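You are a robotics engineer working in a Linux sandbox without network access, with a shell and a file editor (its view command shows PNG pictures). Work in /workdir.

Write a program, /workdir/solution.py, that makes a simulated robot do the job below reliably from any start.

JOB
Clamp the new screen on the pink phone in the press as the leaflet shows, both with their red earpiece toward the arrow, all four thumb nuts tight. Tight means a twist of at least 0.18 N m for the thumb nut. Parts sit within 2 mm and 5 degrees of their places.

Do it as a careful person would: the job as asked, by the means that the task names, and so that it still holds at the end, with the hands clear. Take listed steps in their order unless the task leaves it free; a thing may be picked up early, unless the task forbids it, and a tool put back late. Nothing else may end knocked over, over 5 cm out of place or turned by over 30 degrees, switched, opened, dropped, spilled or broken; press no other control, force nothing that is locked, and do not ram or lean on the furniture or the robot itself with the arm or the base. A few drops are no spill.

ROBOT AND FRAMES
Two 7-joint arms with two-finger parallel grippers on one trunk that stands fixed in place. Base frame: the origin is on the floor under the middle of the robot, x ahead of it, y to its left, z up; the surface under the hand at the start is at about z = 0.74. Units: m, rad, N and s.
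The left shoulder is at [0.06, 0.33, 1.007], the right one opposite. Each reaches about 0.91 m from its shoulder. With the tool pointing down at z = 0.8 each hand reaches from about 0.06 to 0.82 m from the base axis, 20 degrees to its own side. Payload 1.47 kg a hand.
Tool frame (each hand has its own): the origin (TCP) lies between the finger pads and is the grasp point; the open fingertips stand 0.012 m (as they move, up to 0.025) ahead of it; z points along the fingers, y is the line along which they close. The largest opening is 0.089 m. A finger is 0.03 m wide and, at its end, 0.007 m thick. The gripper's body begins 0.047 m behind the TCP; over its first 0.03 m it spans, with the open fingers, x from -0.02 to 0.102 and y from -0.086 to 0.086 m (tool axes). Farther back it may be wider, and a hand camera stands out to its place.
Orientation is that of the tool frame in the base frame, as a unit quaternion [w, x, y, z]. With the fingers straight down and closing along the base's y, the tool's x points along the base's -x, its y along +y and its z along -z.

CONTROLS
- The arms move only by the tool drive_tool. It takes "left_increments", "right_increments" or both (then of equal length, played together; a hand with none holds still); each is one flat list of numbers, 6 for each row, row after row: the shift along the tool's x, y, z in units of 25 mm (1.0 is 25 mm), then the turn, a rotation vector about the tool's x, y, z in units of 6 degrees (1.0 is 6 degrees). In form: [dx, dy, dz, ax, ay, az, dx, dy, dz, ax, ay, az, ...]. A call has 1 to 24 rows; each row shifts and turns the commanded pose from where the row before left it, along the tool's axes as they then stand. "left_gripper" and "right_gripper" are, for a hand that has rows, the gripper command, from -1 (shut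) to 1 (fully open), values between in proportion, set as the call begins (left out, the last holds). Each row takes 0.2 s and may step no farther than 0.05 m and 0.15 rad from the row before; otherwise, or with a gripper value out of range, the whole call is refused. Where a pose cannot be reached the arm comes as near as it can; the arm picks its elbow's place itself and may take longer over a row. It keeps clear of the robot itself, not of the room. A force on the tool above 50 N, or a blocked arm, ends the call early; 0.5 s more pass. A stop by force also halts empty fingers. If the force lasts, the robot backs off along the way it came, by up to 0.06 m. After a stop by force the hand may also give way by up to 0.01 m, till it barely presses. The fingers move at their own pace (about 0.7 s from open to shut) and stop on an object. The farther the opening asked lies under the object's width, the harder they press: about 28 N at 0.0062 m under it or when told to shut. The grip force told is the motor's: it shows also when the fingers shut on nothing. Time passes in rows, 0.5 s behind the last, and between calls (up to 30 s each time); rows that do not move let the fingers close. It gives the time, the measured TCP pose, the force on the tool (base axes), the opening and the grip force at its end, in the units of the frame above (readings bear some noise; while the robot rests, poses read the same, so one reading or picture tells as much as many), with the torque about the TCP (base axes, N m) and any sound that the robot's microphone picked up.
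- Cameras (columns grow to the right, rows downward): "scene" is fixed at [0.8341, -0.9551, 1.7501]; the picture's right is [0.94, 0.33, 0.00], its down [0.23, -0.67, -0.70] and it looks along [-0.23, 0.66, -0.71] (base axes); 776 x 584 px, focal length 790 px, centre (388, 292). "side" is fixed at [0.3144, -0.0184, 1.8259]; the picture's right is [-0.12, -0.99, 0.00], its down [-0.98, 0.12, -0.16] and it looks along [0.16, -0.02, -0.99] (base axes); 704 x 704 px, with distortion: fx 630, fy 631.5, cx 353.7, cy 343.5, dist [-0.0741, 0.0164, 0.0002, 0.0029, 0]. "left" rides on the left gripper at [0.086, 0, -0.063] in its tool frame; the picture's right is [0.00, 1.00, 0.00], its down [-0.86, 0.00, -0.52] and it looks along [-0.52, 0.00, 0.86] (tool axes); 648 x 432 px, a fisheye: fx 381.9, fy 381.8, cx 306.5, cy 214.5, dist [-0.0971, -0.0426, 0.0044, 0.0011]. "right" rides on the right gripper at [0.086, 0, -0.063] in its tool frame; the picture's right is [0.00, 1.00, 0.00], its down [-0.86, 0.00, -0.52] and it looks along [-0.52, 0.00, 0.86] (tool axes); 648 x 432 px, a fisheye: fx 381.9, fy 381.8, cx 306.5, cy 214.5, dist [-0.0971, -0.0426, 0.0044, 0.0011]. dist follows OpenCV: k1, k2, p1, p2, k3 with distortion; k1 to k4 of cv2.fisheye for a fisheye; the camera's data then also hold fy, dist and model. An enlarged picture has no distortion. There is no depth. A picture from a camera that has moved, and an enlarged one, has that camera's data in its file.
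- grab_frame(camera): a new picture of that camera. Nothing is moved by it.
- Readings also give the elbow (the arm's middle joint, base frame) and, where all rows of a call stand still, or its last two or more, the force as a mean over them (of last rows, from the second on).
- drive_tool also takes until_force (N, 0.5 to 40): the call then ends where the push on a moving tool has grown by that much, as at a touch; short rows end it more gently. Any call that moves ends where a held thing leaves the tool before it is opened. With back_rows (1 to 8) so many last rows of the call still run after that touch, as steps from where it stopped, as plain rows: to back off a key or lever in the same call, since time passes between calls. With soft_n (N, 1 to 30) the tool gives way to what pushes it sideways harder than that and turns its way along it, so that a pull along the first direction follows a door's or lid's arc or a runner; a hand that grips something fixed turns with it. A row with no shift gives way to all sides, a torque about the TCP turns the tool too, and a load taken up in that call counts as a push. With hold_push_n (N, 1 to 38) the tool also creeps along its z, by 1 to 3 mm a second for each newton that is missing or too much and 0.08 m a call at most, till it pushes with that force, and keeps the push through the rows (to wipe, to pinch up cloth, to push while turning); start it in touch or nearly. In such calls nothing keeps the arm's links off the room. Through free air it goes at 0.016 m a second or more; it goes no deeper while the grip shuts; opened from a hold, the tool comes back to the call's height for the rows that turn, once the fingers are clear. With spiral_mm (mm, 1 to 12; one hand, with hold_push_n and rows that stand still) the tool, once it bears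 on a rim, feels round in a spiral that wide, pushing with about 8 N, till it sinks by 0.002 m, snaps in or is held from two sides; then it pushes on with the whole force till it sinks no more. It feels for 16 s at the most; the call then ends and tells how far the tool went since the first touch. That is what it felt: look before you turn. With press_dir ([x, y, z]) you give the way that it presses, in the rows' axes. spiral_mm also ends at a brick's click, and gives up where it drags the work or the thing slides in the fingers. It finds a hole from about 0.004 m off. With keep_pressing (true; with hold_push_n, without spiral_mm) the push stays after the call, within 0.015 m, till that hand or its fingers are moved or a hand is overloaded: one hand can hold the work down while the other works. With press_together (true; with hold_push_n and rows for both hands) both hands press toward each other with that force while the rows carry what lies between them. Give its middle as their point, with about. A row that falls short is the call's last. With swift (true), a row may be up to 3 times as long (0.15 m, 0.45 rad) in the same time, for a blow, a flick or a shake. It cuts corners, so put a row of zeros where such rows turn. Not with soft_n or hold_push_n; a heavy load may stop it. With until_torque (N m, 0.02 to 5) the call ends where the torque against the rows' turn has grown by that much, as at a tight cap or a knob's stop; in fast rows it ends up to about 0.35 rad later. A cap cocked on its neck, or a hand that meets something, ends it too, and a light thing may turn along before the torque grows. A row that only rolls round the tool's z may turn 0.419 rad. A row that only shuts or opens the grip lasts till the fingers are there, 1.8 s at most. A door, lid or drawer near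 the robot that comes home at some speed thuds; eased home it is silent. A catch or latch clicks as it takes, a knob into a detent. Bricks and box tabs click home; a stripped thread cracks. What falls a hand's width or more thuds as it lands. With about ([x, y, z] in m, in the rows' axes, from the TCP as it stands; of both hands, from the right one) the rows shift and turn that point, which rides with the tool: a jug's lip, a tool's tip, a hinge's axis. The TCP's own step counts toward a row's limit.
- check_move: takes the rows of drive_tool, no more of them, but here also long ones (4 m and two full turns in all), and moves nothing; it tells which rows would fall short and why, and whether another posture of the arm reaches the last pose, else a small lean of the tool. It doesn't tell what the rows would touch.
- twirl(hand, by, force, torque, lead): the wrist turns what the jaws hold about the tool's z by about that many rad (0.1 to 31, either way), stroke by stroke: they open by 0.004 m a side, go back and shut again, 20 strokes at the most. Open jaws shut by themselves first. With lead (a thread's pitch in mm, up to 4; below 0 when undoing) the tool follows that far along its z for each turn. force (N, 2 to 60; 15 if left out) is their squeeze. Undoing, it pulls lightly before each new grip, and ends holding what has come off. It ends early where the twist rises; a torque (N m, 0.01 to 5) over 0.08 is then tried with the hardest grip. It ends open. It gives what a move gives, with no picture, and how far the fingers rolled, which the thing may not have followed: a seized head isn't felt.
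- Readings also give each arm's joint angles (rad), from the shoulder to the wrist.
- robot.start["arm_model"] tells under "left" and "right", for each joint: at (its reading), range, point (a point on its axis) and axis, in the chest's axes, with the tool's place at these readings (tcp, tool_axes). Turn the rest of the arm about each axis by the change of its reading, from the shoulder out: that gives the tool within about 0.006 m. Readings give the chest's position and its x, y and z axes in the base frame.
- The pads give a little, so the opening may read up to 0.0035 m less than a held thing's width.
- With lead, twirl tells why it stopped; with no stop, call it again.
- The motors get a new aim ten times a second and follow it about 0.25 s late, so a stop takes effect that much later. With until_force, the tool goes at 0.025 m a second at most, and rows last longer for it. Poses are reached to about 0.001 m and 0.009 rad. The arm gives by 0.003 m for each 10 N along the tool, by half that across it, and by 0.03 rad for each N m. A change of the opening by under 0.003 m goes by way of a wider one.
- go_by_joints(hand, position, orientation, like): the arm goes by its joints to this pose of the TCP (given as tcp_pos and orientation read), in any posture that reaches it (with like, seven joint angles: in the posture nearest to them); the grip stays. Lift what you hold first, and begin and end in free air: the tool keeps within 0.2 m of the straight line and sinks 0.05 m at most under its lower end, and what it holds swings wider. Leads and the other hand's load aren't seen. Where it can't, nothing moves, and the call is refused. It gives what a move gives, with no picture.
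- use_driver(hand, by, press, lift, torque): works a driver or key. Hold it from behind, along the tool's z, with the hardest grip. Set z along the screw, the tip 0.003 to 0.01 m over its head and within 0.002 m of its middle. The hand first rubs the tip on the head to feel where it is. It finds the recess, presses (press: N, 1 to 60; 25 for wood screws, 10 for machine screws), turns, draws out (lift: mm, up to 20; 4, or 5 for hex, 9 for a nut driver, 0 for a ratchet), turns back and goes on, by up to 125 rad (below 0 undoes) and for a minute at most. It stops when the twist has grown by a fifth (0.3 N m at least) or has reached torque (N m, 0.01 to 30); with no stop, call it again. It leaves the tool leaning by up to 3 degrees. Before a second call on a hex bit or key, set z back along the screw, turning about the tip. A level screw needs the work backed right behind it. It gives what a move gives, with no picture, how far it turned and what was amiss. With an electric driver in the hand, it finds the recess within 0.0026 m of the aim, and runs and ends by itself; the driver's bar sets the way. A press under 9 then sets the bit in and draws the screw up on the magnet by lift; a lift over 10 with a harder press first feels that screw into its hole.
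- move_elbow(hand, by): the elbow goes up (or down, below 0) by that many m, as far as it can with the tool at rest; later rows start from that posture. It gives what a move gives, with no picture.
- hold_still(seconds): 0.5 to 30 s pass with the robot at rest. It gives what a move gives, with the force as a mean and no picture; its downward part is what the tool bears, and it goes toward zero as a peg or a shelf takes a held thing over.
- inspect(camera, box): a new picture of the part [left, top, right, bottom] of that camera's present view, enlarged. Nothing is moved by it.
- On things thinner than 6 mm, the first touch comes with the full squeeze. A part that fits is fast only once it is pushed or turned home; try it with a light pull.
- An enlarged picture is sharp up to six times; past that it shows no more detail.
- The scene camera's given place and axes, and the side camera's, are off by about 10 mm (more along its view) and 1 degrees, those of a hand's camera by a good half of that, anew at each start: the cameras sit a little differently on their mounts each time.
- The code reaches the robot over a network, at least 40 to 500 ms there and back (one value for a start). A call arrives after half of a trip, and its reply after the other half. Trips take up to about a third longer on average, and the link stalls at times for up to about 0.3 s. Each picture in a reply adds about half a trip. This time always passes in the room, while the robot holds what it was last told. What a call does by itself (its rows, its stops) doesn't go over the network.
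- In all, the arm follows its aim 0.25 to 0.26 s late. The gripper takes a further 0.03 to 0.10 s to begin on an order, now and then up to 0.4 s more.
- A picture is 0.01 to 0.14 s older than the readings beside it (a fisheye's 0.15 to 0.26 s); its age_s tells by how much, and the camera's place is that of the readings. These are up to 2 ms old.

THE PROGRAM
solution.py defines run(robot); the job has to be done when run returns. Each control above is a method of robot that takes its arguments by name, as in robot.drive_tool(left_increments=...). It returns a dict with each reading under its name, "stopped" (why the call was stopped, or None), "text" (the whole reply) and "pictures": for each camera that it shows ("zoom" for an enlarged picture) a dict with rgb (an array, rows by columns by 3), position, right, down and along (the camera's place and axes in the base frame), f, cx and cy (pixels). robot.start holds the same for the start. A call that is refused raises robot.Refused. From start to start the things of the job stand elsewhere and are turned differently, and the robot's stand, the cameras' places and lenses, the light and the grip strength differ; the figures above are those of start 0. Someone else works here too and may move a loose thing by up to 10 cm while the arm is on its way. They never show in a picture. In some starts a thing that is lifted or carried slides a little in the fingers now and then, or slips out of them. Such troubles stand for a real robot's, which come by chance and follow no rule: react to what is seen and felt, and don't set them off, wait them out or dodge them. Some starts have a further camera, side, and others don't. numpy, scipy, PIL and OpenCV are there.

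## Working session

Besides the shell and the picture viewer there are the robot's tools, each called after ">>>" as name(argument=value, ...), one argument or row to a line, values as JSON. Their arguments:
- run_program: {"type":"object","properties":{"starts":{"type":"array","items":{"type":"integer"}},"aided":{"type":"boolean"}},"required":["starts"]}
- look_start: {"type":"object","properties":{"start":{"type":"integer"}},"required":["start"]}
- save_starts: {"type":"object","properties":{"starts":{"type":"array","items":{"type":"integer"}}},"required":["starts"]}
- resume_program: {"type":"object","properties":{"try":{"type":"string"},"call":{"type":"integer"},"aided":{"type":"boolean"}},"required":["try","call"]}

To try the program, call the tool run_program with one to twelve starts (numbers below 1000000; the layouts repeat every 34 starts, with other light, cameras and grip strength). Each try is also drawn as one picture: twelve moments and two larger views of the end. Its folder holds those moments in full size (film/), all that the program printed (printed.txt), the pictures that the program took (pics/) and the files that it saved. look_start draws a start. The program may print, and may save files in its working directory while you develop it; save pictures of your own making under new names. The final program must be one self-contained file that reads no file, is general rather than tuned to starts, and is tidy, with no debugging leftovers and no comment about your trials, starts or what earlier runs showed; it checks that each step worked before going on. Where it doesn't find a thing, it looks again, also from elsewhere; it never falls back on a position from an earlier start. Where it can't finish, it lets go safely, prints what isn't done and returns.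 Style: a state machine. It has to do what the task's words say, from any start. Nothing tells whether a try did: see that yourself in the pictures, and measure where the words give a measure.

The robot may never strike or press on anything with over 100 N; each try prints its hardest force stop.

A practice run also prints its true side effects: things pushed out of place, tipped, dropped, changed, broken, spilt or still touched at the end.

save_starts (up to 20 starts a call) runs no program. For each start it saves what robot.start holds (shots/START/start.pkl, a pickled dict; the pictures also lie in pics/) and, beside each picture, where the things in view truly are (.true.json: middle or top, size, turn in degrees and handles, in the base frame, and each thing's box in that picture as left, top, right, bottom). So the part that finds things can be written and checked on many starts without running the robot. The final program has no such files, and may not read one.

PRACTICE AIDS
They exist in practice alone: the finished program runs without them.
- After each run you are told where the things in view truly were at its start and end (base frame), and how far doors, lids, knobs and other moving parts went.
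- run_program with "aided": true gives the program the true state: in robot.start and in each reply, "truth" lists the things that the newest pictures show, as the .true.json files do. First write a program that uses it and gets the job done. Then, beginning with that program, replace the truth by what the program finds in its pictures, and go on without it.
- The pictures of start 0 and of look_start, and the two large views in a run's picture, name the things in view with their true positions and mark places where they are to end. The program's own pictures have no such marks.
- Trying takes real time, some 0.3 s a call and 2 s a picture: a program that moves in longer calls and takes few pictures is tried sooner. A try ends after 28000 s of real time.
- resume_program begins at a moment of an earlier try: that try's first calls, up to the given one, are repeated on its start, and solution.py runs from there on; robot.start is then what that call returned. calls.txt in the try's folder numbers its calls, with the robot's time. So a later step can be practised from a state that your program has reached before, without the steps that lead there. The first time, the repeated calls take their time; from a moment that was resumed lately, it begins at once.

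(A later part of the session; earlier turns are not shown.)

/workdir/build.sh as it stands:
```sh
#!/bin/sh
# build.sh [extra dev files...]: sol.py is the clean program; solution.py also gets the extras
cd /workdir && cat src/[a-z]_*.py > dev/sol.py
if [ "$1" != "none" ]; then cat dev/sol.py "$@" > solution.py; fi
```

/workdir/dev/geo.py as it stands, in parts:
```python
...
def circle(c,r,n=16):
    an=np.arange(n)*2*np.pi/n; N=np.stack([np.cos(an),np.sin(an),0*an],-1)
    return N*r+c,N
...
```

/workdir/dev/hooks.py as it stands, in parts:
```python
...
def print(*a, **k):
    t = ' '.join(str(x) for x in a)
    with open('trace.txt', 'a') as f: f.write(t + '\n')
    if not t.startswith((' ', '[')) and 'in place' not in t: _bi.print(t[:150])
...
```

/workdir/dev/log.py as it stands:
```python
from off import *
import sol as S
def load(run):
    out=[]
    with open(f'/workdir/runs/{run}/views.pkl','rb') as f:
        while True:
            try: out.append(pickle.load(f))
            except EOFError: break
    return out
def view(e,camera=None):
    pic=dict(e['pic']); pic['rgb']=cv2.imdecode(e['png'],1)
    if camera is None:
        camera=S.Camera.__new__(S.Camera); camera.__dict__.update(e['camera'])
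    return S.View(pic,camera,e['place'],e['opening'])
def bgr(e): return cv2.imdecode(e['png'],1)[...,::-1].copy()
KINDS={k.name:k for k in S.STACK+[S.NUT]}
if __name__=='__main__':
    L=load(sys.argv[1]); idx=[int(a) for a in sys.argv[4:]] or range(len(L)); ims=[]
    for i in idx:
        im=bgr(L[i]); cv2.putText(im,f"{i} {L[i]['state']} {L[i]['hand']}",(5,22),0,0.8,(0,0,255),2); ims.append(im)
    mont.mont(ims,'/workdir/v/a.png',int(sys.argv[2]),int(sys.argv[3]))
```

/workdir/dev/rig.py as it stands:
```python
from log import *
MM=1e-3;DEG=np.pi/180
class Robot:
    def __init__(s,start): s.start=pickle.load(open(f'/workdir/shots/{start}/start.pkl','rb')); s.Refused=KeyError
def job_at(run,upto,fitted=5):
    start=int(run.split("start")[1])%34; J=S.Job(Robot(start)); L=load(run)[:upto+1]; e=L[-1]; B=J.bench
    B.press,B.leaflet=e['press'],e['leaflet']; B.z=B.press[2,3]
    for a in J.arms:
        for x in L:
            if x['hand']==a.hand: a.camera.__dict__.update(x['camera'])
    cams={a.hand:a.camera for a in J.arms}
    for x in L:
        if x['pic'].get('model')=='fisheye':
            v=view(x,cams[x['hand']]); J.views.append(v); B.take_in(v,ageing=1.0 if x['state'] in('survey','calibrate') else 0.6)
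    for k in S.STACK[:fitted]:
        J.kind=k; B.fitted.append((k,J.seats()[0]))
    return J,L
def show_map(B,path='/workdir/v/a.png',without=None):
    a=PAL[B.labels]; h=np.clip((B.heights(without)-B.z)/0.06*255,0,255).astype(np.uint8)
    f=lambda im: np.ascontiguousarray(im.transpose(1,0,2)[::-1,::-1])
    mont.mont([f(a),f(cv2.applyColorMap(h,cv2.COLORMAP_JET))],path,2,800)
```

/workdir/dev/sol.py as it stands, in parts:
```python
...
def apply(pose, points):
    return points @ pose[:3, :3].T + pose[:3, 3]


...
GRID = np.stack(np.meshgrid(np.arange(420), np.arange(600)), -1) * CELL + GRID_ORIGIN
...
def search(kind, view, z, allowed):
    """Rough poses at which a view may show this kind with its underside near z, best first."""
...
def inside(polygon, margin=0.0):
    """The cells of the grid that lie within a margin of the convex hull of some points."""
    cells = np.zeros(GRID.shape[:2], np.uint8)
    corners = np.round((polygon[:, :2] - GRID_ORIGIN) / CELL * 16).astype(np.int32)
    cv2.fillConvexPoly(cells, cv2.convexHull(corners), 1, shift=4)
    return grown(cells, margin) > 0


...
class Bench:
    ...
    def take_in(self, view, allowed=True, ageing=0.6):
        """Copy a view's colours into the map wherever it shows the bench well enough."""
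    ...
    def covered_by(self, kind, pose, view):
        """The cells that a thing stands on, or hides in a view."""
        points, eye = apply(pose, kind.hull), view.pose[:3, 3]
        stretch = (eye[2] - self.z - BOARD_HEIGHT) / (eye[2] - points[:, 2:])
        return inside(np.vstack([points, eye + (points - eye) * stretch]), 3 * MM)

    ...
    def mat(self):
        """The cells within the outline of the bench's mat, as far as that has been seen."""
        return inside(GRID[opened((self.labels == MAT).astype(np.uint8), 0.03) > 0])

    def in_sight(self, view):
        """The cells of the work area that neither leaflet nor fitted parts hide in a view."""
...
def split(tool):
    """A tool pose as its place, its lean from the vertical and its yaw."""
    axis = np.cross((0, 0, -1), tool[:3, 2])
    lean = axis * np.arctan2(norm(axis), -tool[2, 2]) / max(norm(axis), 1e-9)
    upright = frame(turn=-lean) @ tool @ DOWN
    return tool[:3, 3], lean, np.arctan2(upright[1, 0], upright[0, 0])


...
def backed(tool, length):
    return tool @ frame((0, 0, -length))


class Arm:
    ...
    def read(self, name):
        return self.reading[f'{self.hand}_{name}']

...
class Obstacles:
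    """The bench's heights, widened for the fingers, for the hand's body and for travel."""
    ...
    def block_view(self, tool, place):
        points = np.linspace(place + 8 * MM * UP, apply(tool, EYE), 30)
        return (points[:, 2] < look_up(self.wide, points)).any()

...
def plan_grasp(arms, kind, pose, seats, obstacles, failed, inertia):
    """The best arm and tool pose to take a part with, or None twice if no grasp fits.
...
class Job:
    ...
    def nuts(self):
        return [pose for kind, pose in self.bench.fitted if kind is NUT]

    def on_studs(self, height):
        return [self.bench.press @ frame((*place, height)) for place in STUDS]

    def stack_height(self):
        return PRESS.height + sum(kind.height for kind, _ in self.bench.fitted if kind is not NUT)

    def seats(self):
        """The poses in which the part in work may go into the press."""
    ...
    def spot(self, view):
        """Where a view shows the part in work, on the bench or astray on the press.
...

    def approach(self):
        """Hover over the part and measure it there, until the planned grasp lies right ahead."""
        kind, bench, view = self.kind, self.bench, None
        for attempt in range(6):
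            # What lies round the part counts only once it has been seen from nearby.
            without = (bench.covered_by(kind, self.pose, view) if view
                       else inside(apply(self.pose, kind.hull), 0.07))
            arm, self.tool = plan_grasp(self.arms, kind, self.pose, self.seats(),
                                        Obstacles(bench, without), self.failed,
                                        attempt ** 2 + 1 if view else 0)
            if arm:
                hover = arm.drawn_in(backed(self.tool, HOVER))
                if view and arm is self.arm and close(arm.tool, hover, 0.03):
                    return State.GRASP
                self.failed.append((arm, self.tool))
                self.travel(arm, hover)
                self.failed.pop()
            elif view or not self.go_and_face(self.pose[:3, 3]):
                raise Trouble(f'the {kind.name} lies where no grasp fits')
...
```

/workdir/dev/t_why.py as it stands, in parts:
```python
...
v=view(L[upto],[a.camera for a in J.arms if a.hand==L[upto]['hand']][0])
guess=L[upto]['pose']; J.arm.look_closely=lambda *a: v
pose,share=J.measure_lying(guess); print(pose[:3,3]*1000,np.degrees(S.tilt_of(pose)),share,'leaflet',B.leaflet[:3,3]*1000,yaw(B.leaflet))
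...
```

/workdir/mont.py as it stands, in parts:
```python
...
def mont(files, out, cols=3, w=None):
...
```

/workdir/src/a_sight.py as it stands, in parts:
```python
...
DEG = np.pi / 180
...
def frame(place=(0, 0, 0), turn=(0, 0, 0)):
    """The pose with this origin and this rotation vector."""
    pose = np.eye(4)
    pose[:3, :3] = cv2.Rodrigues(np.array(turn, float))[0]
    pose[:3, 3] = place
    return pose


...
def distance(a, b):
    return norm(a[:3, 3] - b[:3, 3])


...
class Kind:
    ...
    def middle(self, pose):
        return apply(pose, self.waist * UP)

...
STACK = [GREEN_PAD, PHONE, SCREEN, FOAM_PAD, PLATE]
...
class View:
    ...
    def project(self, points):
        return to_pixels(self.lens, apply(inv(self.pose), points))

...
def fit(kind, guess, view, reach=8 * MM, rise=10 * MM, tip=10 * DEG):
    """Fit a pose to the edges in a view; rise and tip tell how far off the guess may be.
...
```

View /workdir/v/c.png

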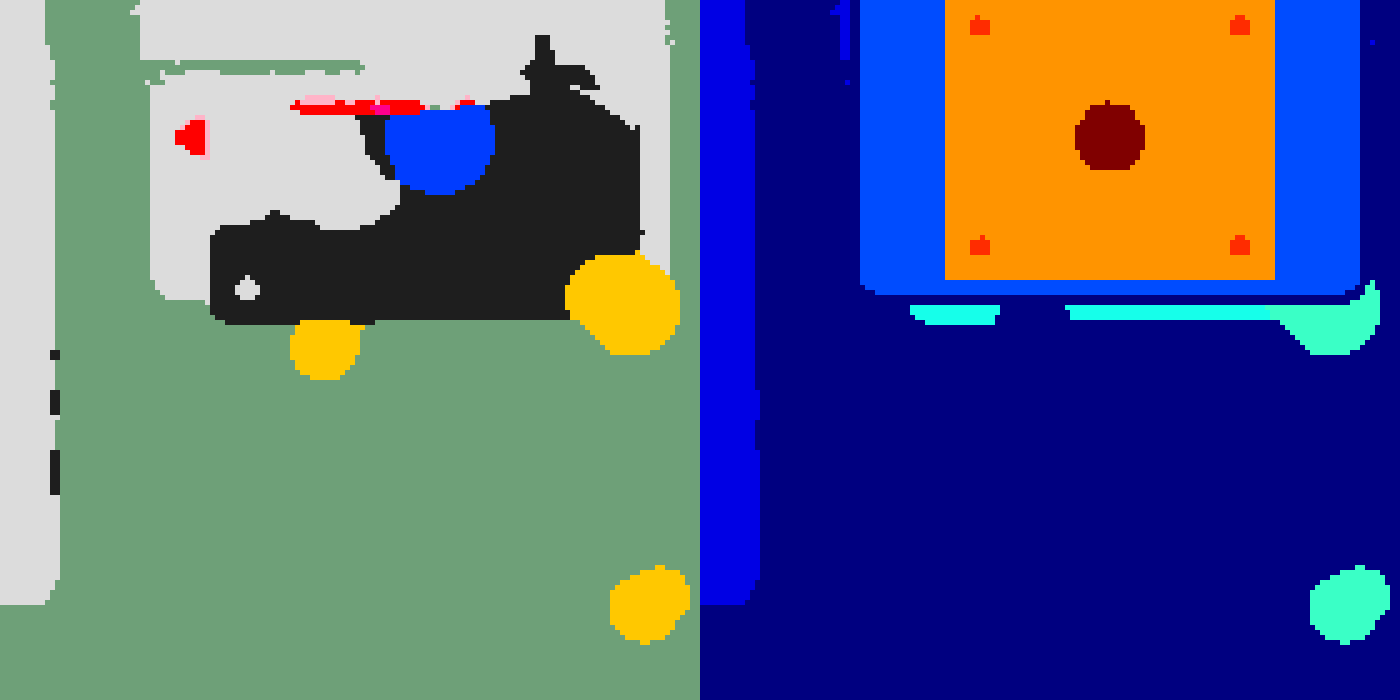

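```bash
cd /workdir/dev; cat > t_zone2.py <<'EOF'
from rig import *
J,L=job_at('019_start35',90); B=J.bench; kind=J.kind=S.NUT
for p in J.on_studs(J.stack_height())[:3]: B.fitted.append((S.NUT,p))
B.labels[:]=S.MAT; ob=S.Obstacles(B); print('press',B.press[:2,3],yaw(B.press),'leaflet',B.leaflet[:2,3])
def show(x,y):
    pose=B.press@S.frame((x*MM,y*MM,0)); t0=time.time()
    a,t=S.plan_grasp(J.arms,kind,pose,J.seats(),ob,[],0)
    if a is None: return '        -       '
    h=np.linalg.inv(t)@pose
    return f'{a.hand[0]} y{np.degrees(S.split(t)[2]):4.0f} l{np.degrees(np.arcsin(t[2,0])):3.0f} {kind.middle(h)[0]*1000:3.0f} {"B" if ob.block_view(S.backed(t,.025),kind.middle(pose)) else " "}'
for name,f in (('near',lambda s,d:(s,61.6+d)),('far',lambda s,d:(s,-61.6-d)),('left',lambda s,d:(99.5+d,s*.6)),('right',lambda s,d:(-99.5-d,s*.6))):
    for d in (13.5,17,22,30):
        print(f'{name:6s}{d:5.1f}',' | '.join(show(*f(s,d)) for s in (0,30,52,85)),flush=True)
EOF
time python3 t_zone2.py
```

```text
press [0.58 0.04] 90.10820824182274 leaflet [0.75 0.09]
near   13.5 r y   0 l  0  -8   | r y   0 l  0  -8   | r y -10 l  3  -9   | l y 170 l -3   9  
near   17.0 r y   0 l  0  -4   | r y   0 l  0  -4   | r y   0 l  0  -4   | r y-180 l  0   4  
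near   22.0 l y-180 l  6  -0   | r y-180 l  6   0   | r y   0 l  0   0   | l y 160 l  0   0  
near   30.0 l y 170 l  0  -0   | l y 170 l  0   0   | l y 150 l  0  -0   | r y-170 l  0   0  
far    13.5 l y-180 l  0  -8   | l y-180 l  0  -8   | l y-180 l  0  -8   | l y-180 l  0  -8  
far    17.0 l y-180 l  0  -4   | l y-180 l  0  -4   | l y-180 l  0  -4   | l y-180 l  0  -4  
far    22.0 l y-180 l  0   0   | l y-180 l  0   0   | l y-180 l  0   0   | l y-180 l  0   0  
far    30.0 l y 170 l  0   0   | l y 170 l  0   0   | l y 170 l  0  -0   | l y 170 l  0   0  
left   13.5 l y 100 l  3   9   | l y 100 l -3   9   | l y 100 l  3   9   | l y 100 l  0   4  
left   17.0 l y  90 l -6  -0   | r y -90 l  6   0   | r y -90 l 12  -0   | r y -90 l  6  -0  
left   22.0 l y 100 l  0   0   | l y 100 l  0   0   | l y 100 l  0   0   | l y 110 l  0  -0  
left   30.0 l y 170 l  0   0   | l y-170 l  0  -0   | l y 170 l  0   0   | r y-130 l  3   0  
right  13.5 l y  90 l  0  -4   | l y  90 l  0  -4   | l y  90 l  0  -4   | l y  90 l  0  -4  
right  17.0 l y  90 l  6  -0   | l y  90 l  6   0   | l y  90 l  6  -0   | l y  80 l  3  -0  
right  22.0 l y 100 l  0   0   | l y 100 l  0   0   | l y 100 l  0   0   | l y 100 l  0   0  
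right  30.0 l y 130 l  0   0   | l y 130 l  0   0   | l y 130 l  0  -0   | l y 130 l  0   0  
real	0m32.441s
user	0m31.860s
sys	0m0.768s
```

```bash
cd /workdir/dev; python3 - <<'EOF'
s=open('rig.py').read()
a=s.index("    for x in L:\n        if x['pic']"); b=s.index("    return J,L")
s=s[:a]+'''    names=[k.name for k in S.STACK+[S.NUT]]; last=None
    for x in L:
        while x['kind'] and len(B.fitted)<min(names.index(x['kind']),5):
            J.kind=S.STACK[len(B.fitted)]; B.fitted.append((J.kind,J.seats()[0]))
        if x['state']=='check' and x['kind']=='thumb nut':
            p=min(J.on_studs(J.stack_height()),key=lambda p:np.linalg.norm(p[:2,3]-x['place'][:2]))
            if not any(S.distance(p,q)<.01 for q in J.nuts()): B.fitted.append((S.NUT,p))
        if x['pic'].get('model')=='fisheye':
            v=view(x,cams[x['hand']]); J.views.append(v)
            if x['state'] in('survey','calibrate'): B.take_in(v,ageing=1.0)
            else: B.take_in(v,B.in_sight(v))
'''+s[b:]
open('rig.py','w').write(s)
s=open('t_why.py').read()
s=s.replace("guess=L[upto]['pose'];","guess=J.spot(J.views[-1]); guess=L[upto]['pose'] if guess is None else guess;")
open('t_why.py','w').write(s)
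EOF
python3 t_why.py 019_start35 90 c
```

```text
[501.37  77.89 740.41] 0.0 0.6216868457367571 leaflet [752.    86.   739.92] -1.9999999845072665
Counter({'reach': 115}) 1793
-1.4 yaw 30 slant 20 lift 7.4/6.0 leaflet 195 finger 0.5 body 8 cost 3.5
-1.4 yaw -150 slant 20 lift 7.4/6.0 leaflet 195 finger 0.5 body 8 cost 3.5
-1.7 yaw 30 slant 12 lift 7.7/6.0 leaflet 195 finger 0.5 body 9 cost 2.8
-1.7 yaw -150 slant 12 lift 7.7/6.0 leaflet 195 finger 0.5 body 9 cost 2.8
-1.7 yaw 30 slant 30 lift 7.7/6.0 leaflet 196 finger 0.9 body 18 cost 4.3
-1.7 yaw -150 slant 30 lift 7.7/6.0 leaflet 196 finger 0.9 body 36 cost 4.3
-1.9 yaw 30 slant 6 lift 7.9/6.0 leaflet 195 finger 1.0 body 9 cost 2.3
-1.9 yaw -150 slant 6 lift 7.9/6.0 leaflet 188 finger 1.0 body 9 cost 2.3
-2.2 yaw 30 slant 3 lift 8.2/6.0 leaflet 195 finger 1.0 body 9 cost 2.1
-2.2 yaw -150 slant 3 lift 8.2/6.0 leaflet 183 finger 1.0 body 9 cost 2.1
-4.5 yaw -150 slant 40 lift 10.5/6.0 leaflet 198 finger 0.9 body 32 cost 5.1
-5.5 yaw 30 slant 40 lift 10.5/6.0 leaflet 198 finger 0.9 body -1 cost 5.1
-6.8 yaw -150 slant 50 lift 12.8/6.0 leaflet 200 finger 0.8 body 27 cost 6.0
-8.3 yaw -150 slant 60 lift 14.3/6.0 leaflet 197 finger 0.7 body 21 cost 6.8
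```

View /workdir/v/c.png

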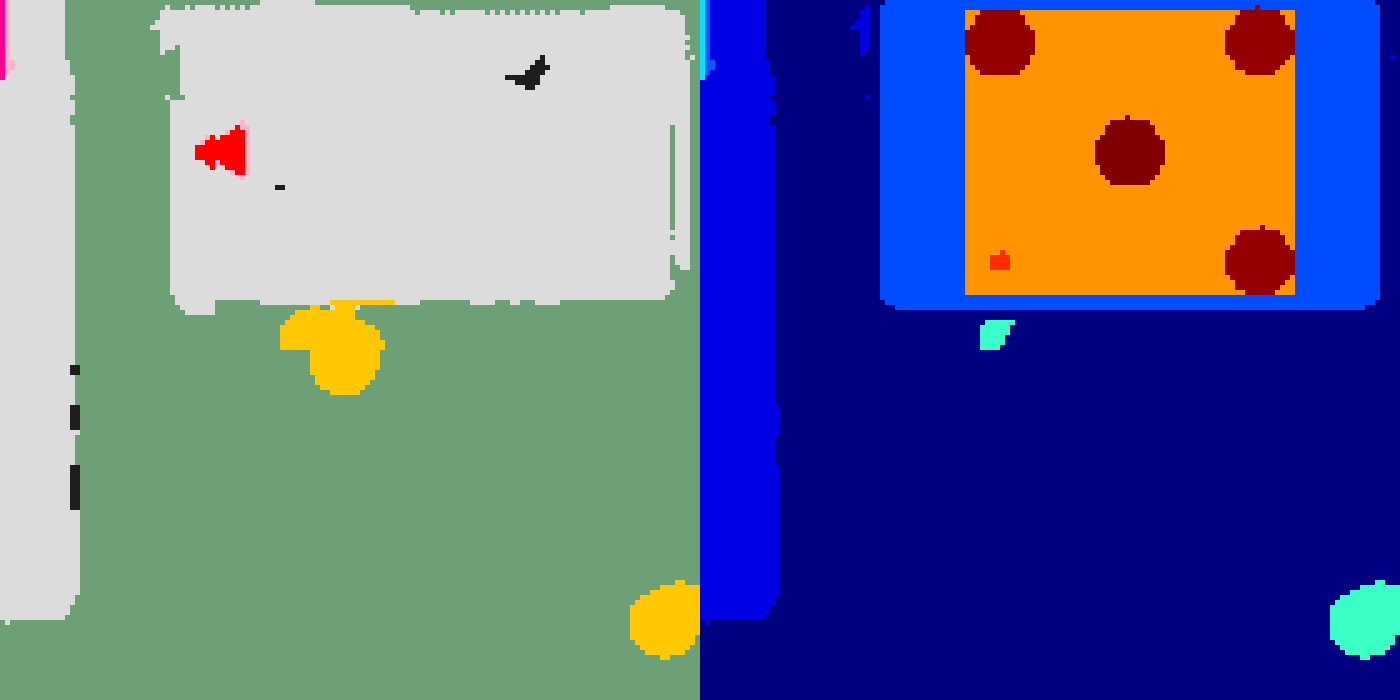

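```bash
cd /workdir; python3 - <<'EOF'
def sub(f,a,b):
    s=open(f).read(); assert s.count(a)==1,(f,a,s.count(a)); open(f,'w').write(s.replace(a,b))
sub('src/e_job.py',"""    def approach(self):
        \"\"\"Hover over the part and measure it there, until the planned grasp lies right ahead.\"\"\"
        kind, bench, view = self.kind, self.bench, None
        for attempt in range(6):
            # What lies round the part counts only once it has been seen from nearby.
            without = (bench.covered_by(kind, self.pose, view) if view
                       else inside(apply(self.pose, kind.hull), 0.07))
            arm, self.tool = plan_grasp(self.arms, kind, self.pose, self.seats(),
                                        Obstacles(bench, without), self.failed,
                                        attempt ** 2 + 1 if view else 0)
""","""    def choose_grasp(self, view, inertia):
        \"\"\"The arm and tool pose to take the part with, or None twice.

        What lies round the part counts only once a view has shown it from nearby. If it then
        seems to leave no room, the fingers feel their way.
        \"\"\"
        hull = apply(self.pose, self.kind.hull)
        ignored = [inside(hull, 0.07)] if view is None else [
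            self.bench.covered_by(self.kind, self.pose, view), inside(hull, 0.02)]
        plans = (plan_grasp(self.arms, self.kind, self.pose, self.seats(),
                            Obstacles(self.bench, cells), self.failed, inertia) for cells in ignored)
        return next((plan for plan in plans if plan[0]), (None, None))

    def approach(self):
        \"\"\"Hover over the part and measure it there, until the planned grasp lies right ahead.\"\"\"
        kind, view = self.kind, None
        for attempt in range(6):
            arm, self.tool = self.choose_grasp(view, attempt ** 2 + 1 if view else 0)
""")
EOF
./build.sh dev/hooks.py dev/audit.py; awk 'length>100{print FILENAME": "FNR}' dev/sol.py; cat dev/audit.py; cd dev; python3 - <<'EOF'
from rig import *
for run,n in (('019_start9',68),('019_start9',99),('019_start40',94)):
    J,L=job_at(run,n); J.kind=S.NUT; m=J.bench.mat(); xs=S.GRID[m]
    print(run,n,'mat x',xs[:,0].min(),xs[:,0].max(),'y',xs[:,1].min(),xs[:,1].max(), 'x min at y=.146,.44', S.GRID[373][m[373]][:,0].min(), S.GRID[520][m[520]][:,0].min())
    F=[J.spot(v) for v in J.views[::-1][:14]]; print([None if f is None else tuple((f[:2,3]*1000).round().tolist()) for f in F])
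EOF
```

```text
dev/sol.py: 1433


# ================================================================ audit hook
def _audit(J):
    _STATE[0] = 'audit'
    def true_yaw(nut):
        J.arm.look_closely(NUT, nut, 8 * MM); c = [x for x in _TRUTH[0] or [] if 'nut' in x['name']]
        return min(c, key=lambda x: norm(nut[:2, 3] - x['centre'][:2]))['yaw'] if c else None
    for i, nut in enumerate(J.on_studs(J.stack_height())):
        J.straddle(nut); arm = J.arm; y0 = true_yaw(nut); arm.open_to(0); T = []; g = arm.read('grip_force')
        def step(a, rows):
            arm.follow([arm.tool @ yawed(a)] * rows); T.append((-arm.tool[:3, 2] @ arm.read('ft_torque'), arm.opening))
        show = lambda: ' '.join(f'{t:.2f}({w*1e4:.0f})' for t, w in T)
        for _ in range(40):
            step(0.03, 3)
            if len(T) > 2 and np.mean([t for t, w in T[-3:]]) >= 0.185: break
        y1 = true_yaw(nut)
        print(f'   AUDIT nut {i} grip {g} yaw {y0} -> {y1} |', show()[-110:]); T.clear()
        if i == 3:
            for _ in range(17): step(0.05, 1)
            print(f'   AUDIT one row yaw {true_yaw(nut)} |', show()); T.clear()
            for _ in range(8): step(0.1, 1)
            print(f'   AUDIT big row yaw {true_yaw(nut)} |', show())
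        J.let_go(0.025)
    J.park()
def run(robot):
    J = Job(_Spy(robot)); J.run()
    if len(J.nuts()) == 4 and 'truth' in robot.start: _audit(J)
    print(f'real {_time.time()-_T0:.0f}s calls {_CALLS[0]}', flush=True)
019_start9 68 mat x 0.248 1.032 y -0.42599999999999993 0.598 x min at y=.146,.44 0.248 0.25
[None, (422.0, -240.0), (426.0, -244.0), (456.0, -90.0), (758.0, 122.0), None, (760.0, 122.0), (760.0, 122.0), None, (758.0, 114.0), (438.0, -192.0), (432.0, -218.0), (758.0, 112.0), (754.0, 112.0)]
019_start9 99 mat x 0.24200000000000002 1.032 y -0.42599999999999993 0.598 x min at y=.146,.44 0.244 0.244
[(766.0, 112.0), (422.0, -240.0), (452.0, -90.0), (452.0, -86.0), (446.0, -64.0), None, None, None, None, (422.0, -240.0), (426.0, -244.0), (456.0, -90.0), (762.0, 124.0), None]
019_start40 94 mat x 0.28800000000000003 1.038 y -0.42799999999999994 0.598 x min at y=.146,.44 0.28800000000000003 0.29000000000000004
[(478.0, 170.0), (482.0, 180.0), (700.0, -68.0), (442.0, -88.0), None, (514.0, -118.0), (524.0, -124.0), (694.0, -66.0), (694.0, -68.0), (528.0, -128.0), (530.0, -122.0), (486.0, -96.0), (488.0, -86.0), (696.0, -68.0)]
```

```bash
cd /workdir; python3 - <<'EOF'
def sub(f,a,b):
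    s=open(f).read(); assert s.count(a)==1,(f,a,s.count(a)); open(f,'w').write(s.replace(a,b))
sub('src/e_job.py',"""        plans = (plan_grasp(self.arms, self.kind, self.pose, self.seats(),
                            Obstacles(self.bench, cells), self.failed, inertia) for cells in ignored)
        return next((plan for plan in plans if plan[0]), (None, None))
""","""        for cells in ignored:
            arm, tool = plan_grasp(self.arms, self.kind, self.pose, self.seats(),
                                   Obstacles(self.bench, cells), self.failed, inertia)
            if arm:
                break
        return arm, tool
""")
EOF
./build.sh dev/hooks.py; awk 'length>100{print FILENAME": "FNR}' dev/sol.py; cd dev; python3 - <<'EOF'
from rig import *
for run,n in (('019_start9',137),('019_start40',96)):
    J,L=job_at(run,n); B=J.bench; m=B.mat()
    for name,mask in (('all',True),('mat',m)):
        print(run,name,[(i,round(s,2),tuple((p[:2,3]*1000).round().tolist())) for i,v in enumerate(J.views) for s,p in S.search(S.NUT,v,B.z+.003,B.in_sight(v)&mask) if p[0,3]<0.34])
EOF
```

```text
019_start9 all [(5, 0.76, (240.0, 424.0)), (5, 0.75, (220.0, 556.0)), (19, 0.75, (264.0, 482.0)), (19, 0.71, (236.0, 442.0)), (20, 0.9, (232.0, 386.0)), (39, 0.69, (212.0, 508.0))]
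019_start9 mat [(5, 0.74, (256.0, 422.0)), (5, 0.72, (276.0, 424.0)), (19, 0.75, (264.0, 482.0)), (39, 0.69, (254.0, 514.0))]
019_start40 all [(18, 0.68, (310.0, 82.0)), (27, 0.73, (298.0, 146.0))]
019_start40 mat [(18, 0.68, (310.0, 82.0)), (27, 0.71, (302.0, 148.0))]
```

```bash
cd /workdir/dev; python3 - <<'EOF'
from rig import *
ims=[]
for run,n,idx in (('019_start9',137,(5,19,20)),('019_start40',96,(18,27))):
    J,L=job_at(run,n); B=J.bench; m=B.mat(); W=[e for e in L if e['pic'].get('model')=='fisheye']
    for i in idx:
        v=J.views[i]; im=bgr(W[i])
        for s,p in S.search(S.NUT,v,B.z+.003,B.in_sight(v)&m):
            sh=S.fit(S.NUT,p,v,.01,.005,5*DEG)[1]; print(run,i,round(s,2),round(sh,2),p[:2,3])
            q=v.project(p[None,:3,3]+(0,0,.015))[0].astype(int); cv2.circle(im,tuple(q.tolist()),22,(0,0,255),1)
        ims.append(im)
mont.mont(ims,'/workdir/v/a.png',3,648)
EOF
```

```text
019_start9 5 0.86 0.8 [ 0.46 -0.08]
019_start9 5 0.78 0.8 [ 0.48 -0.07]
019_start9 5 0.78 0.3 [ 0.59 -0.04]
019_start9 5 0.76 0.45 [ 0.54 -0.04]
019_start9 5 0.74 0.0 [0.26 0.42]
019_start9 5 0.72 0.0 [0.28 0.42]
019_start9 19 0.96 0.94 [ 0.46 -0.09]
019_start9 19 0.96 0.9 [0.76 0.1 ]
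019_start9 19 0.96 0.97 [ 0.42 -0.24]
019_start9 19 0.75 0.0 [0.26 0.48]
019_start40 18 0.97 0.84 [ 0.53 -0.12]
019_start40 18 0.68 0.77 [0.31 0.08]
019_start40 27 0.93 0.83 [0.48 0.18]
019_start40 27 0.71 0.53 [0.3  0.15]
```

View /workdir/v/a.png

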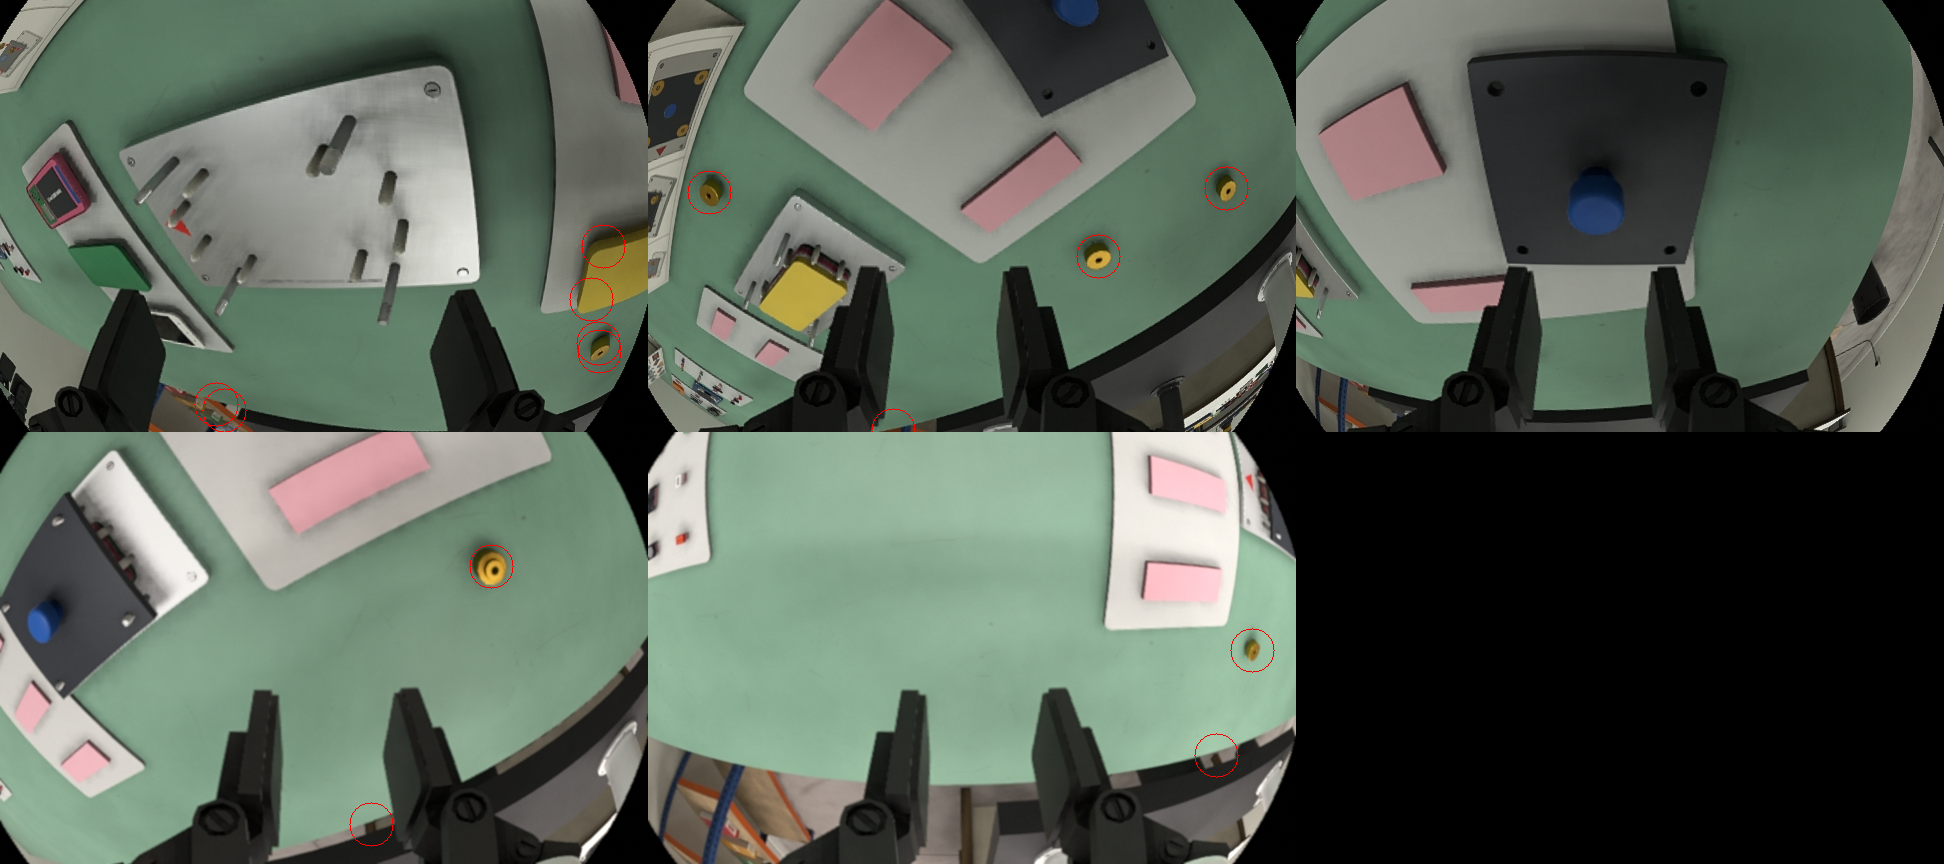

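```bash
cd /workdir; ./build.sh dev/hooks.py; rm -rf src_v5; cp -r src src_v5; python3 -c "import ast;ast.parse(open('solution.py').read())"
```

```text
(no output)
```

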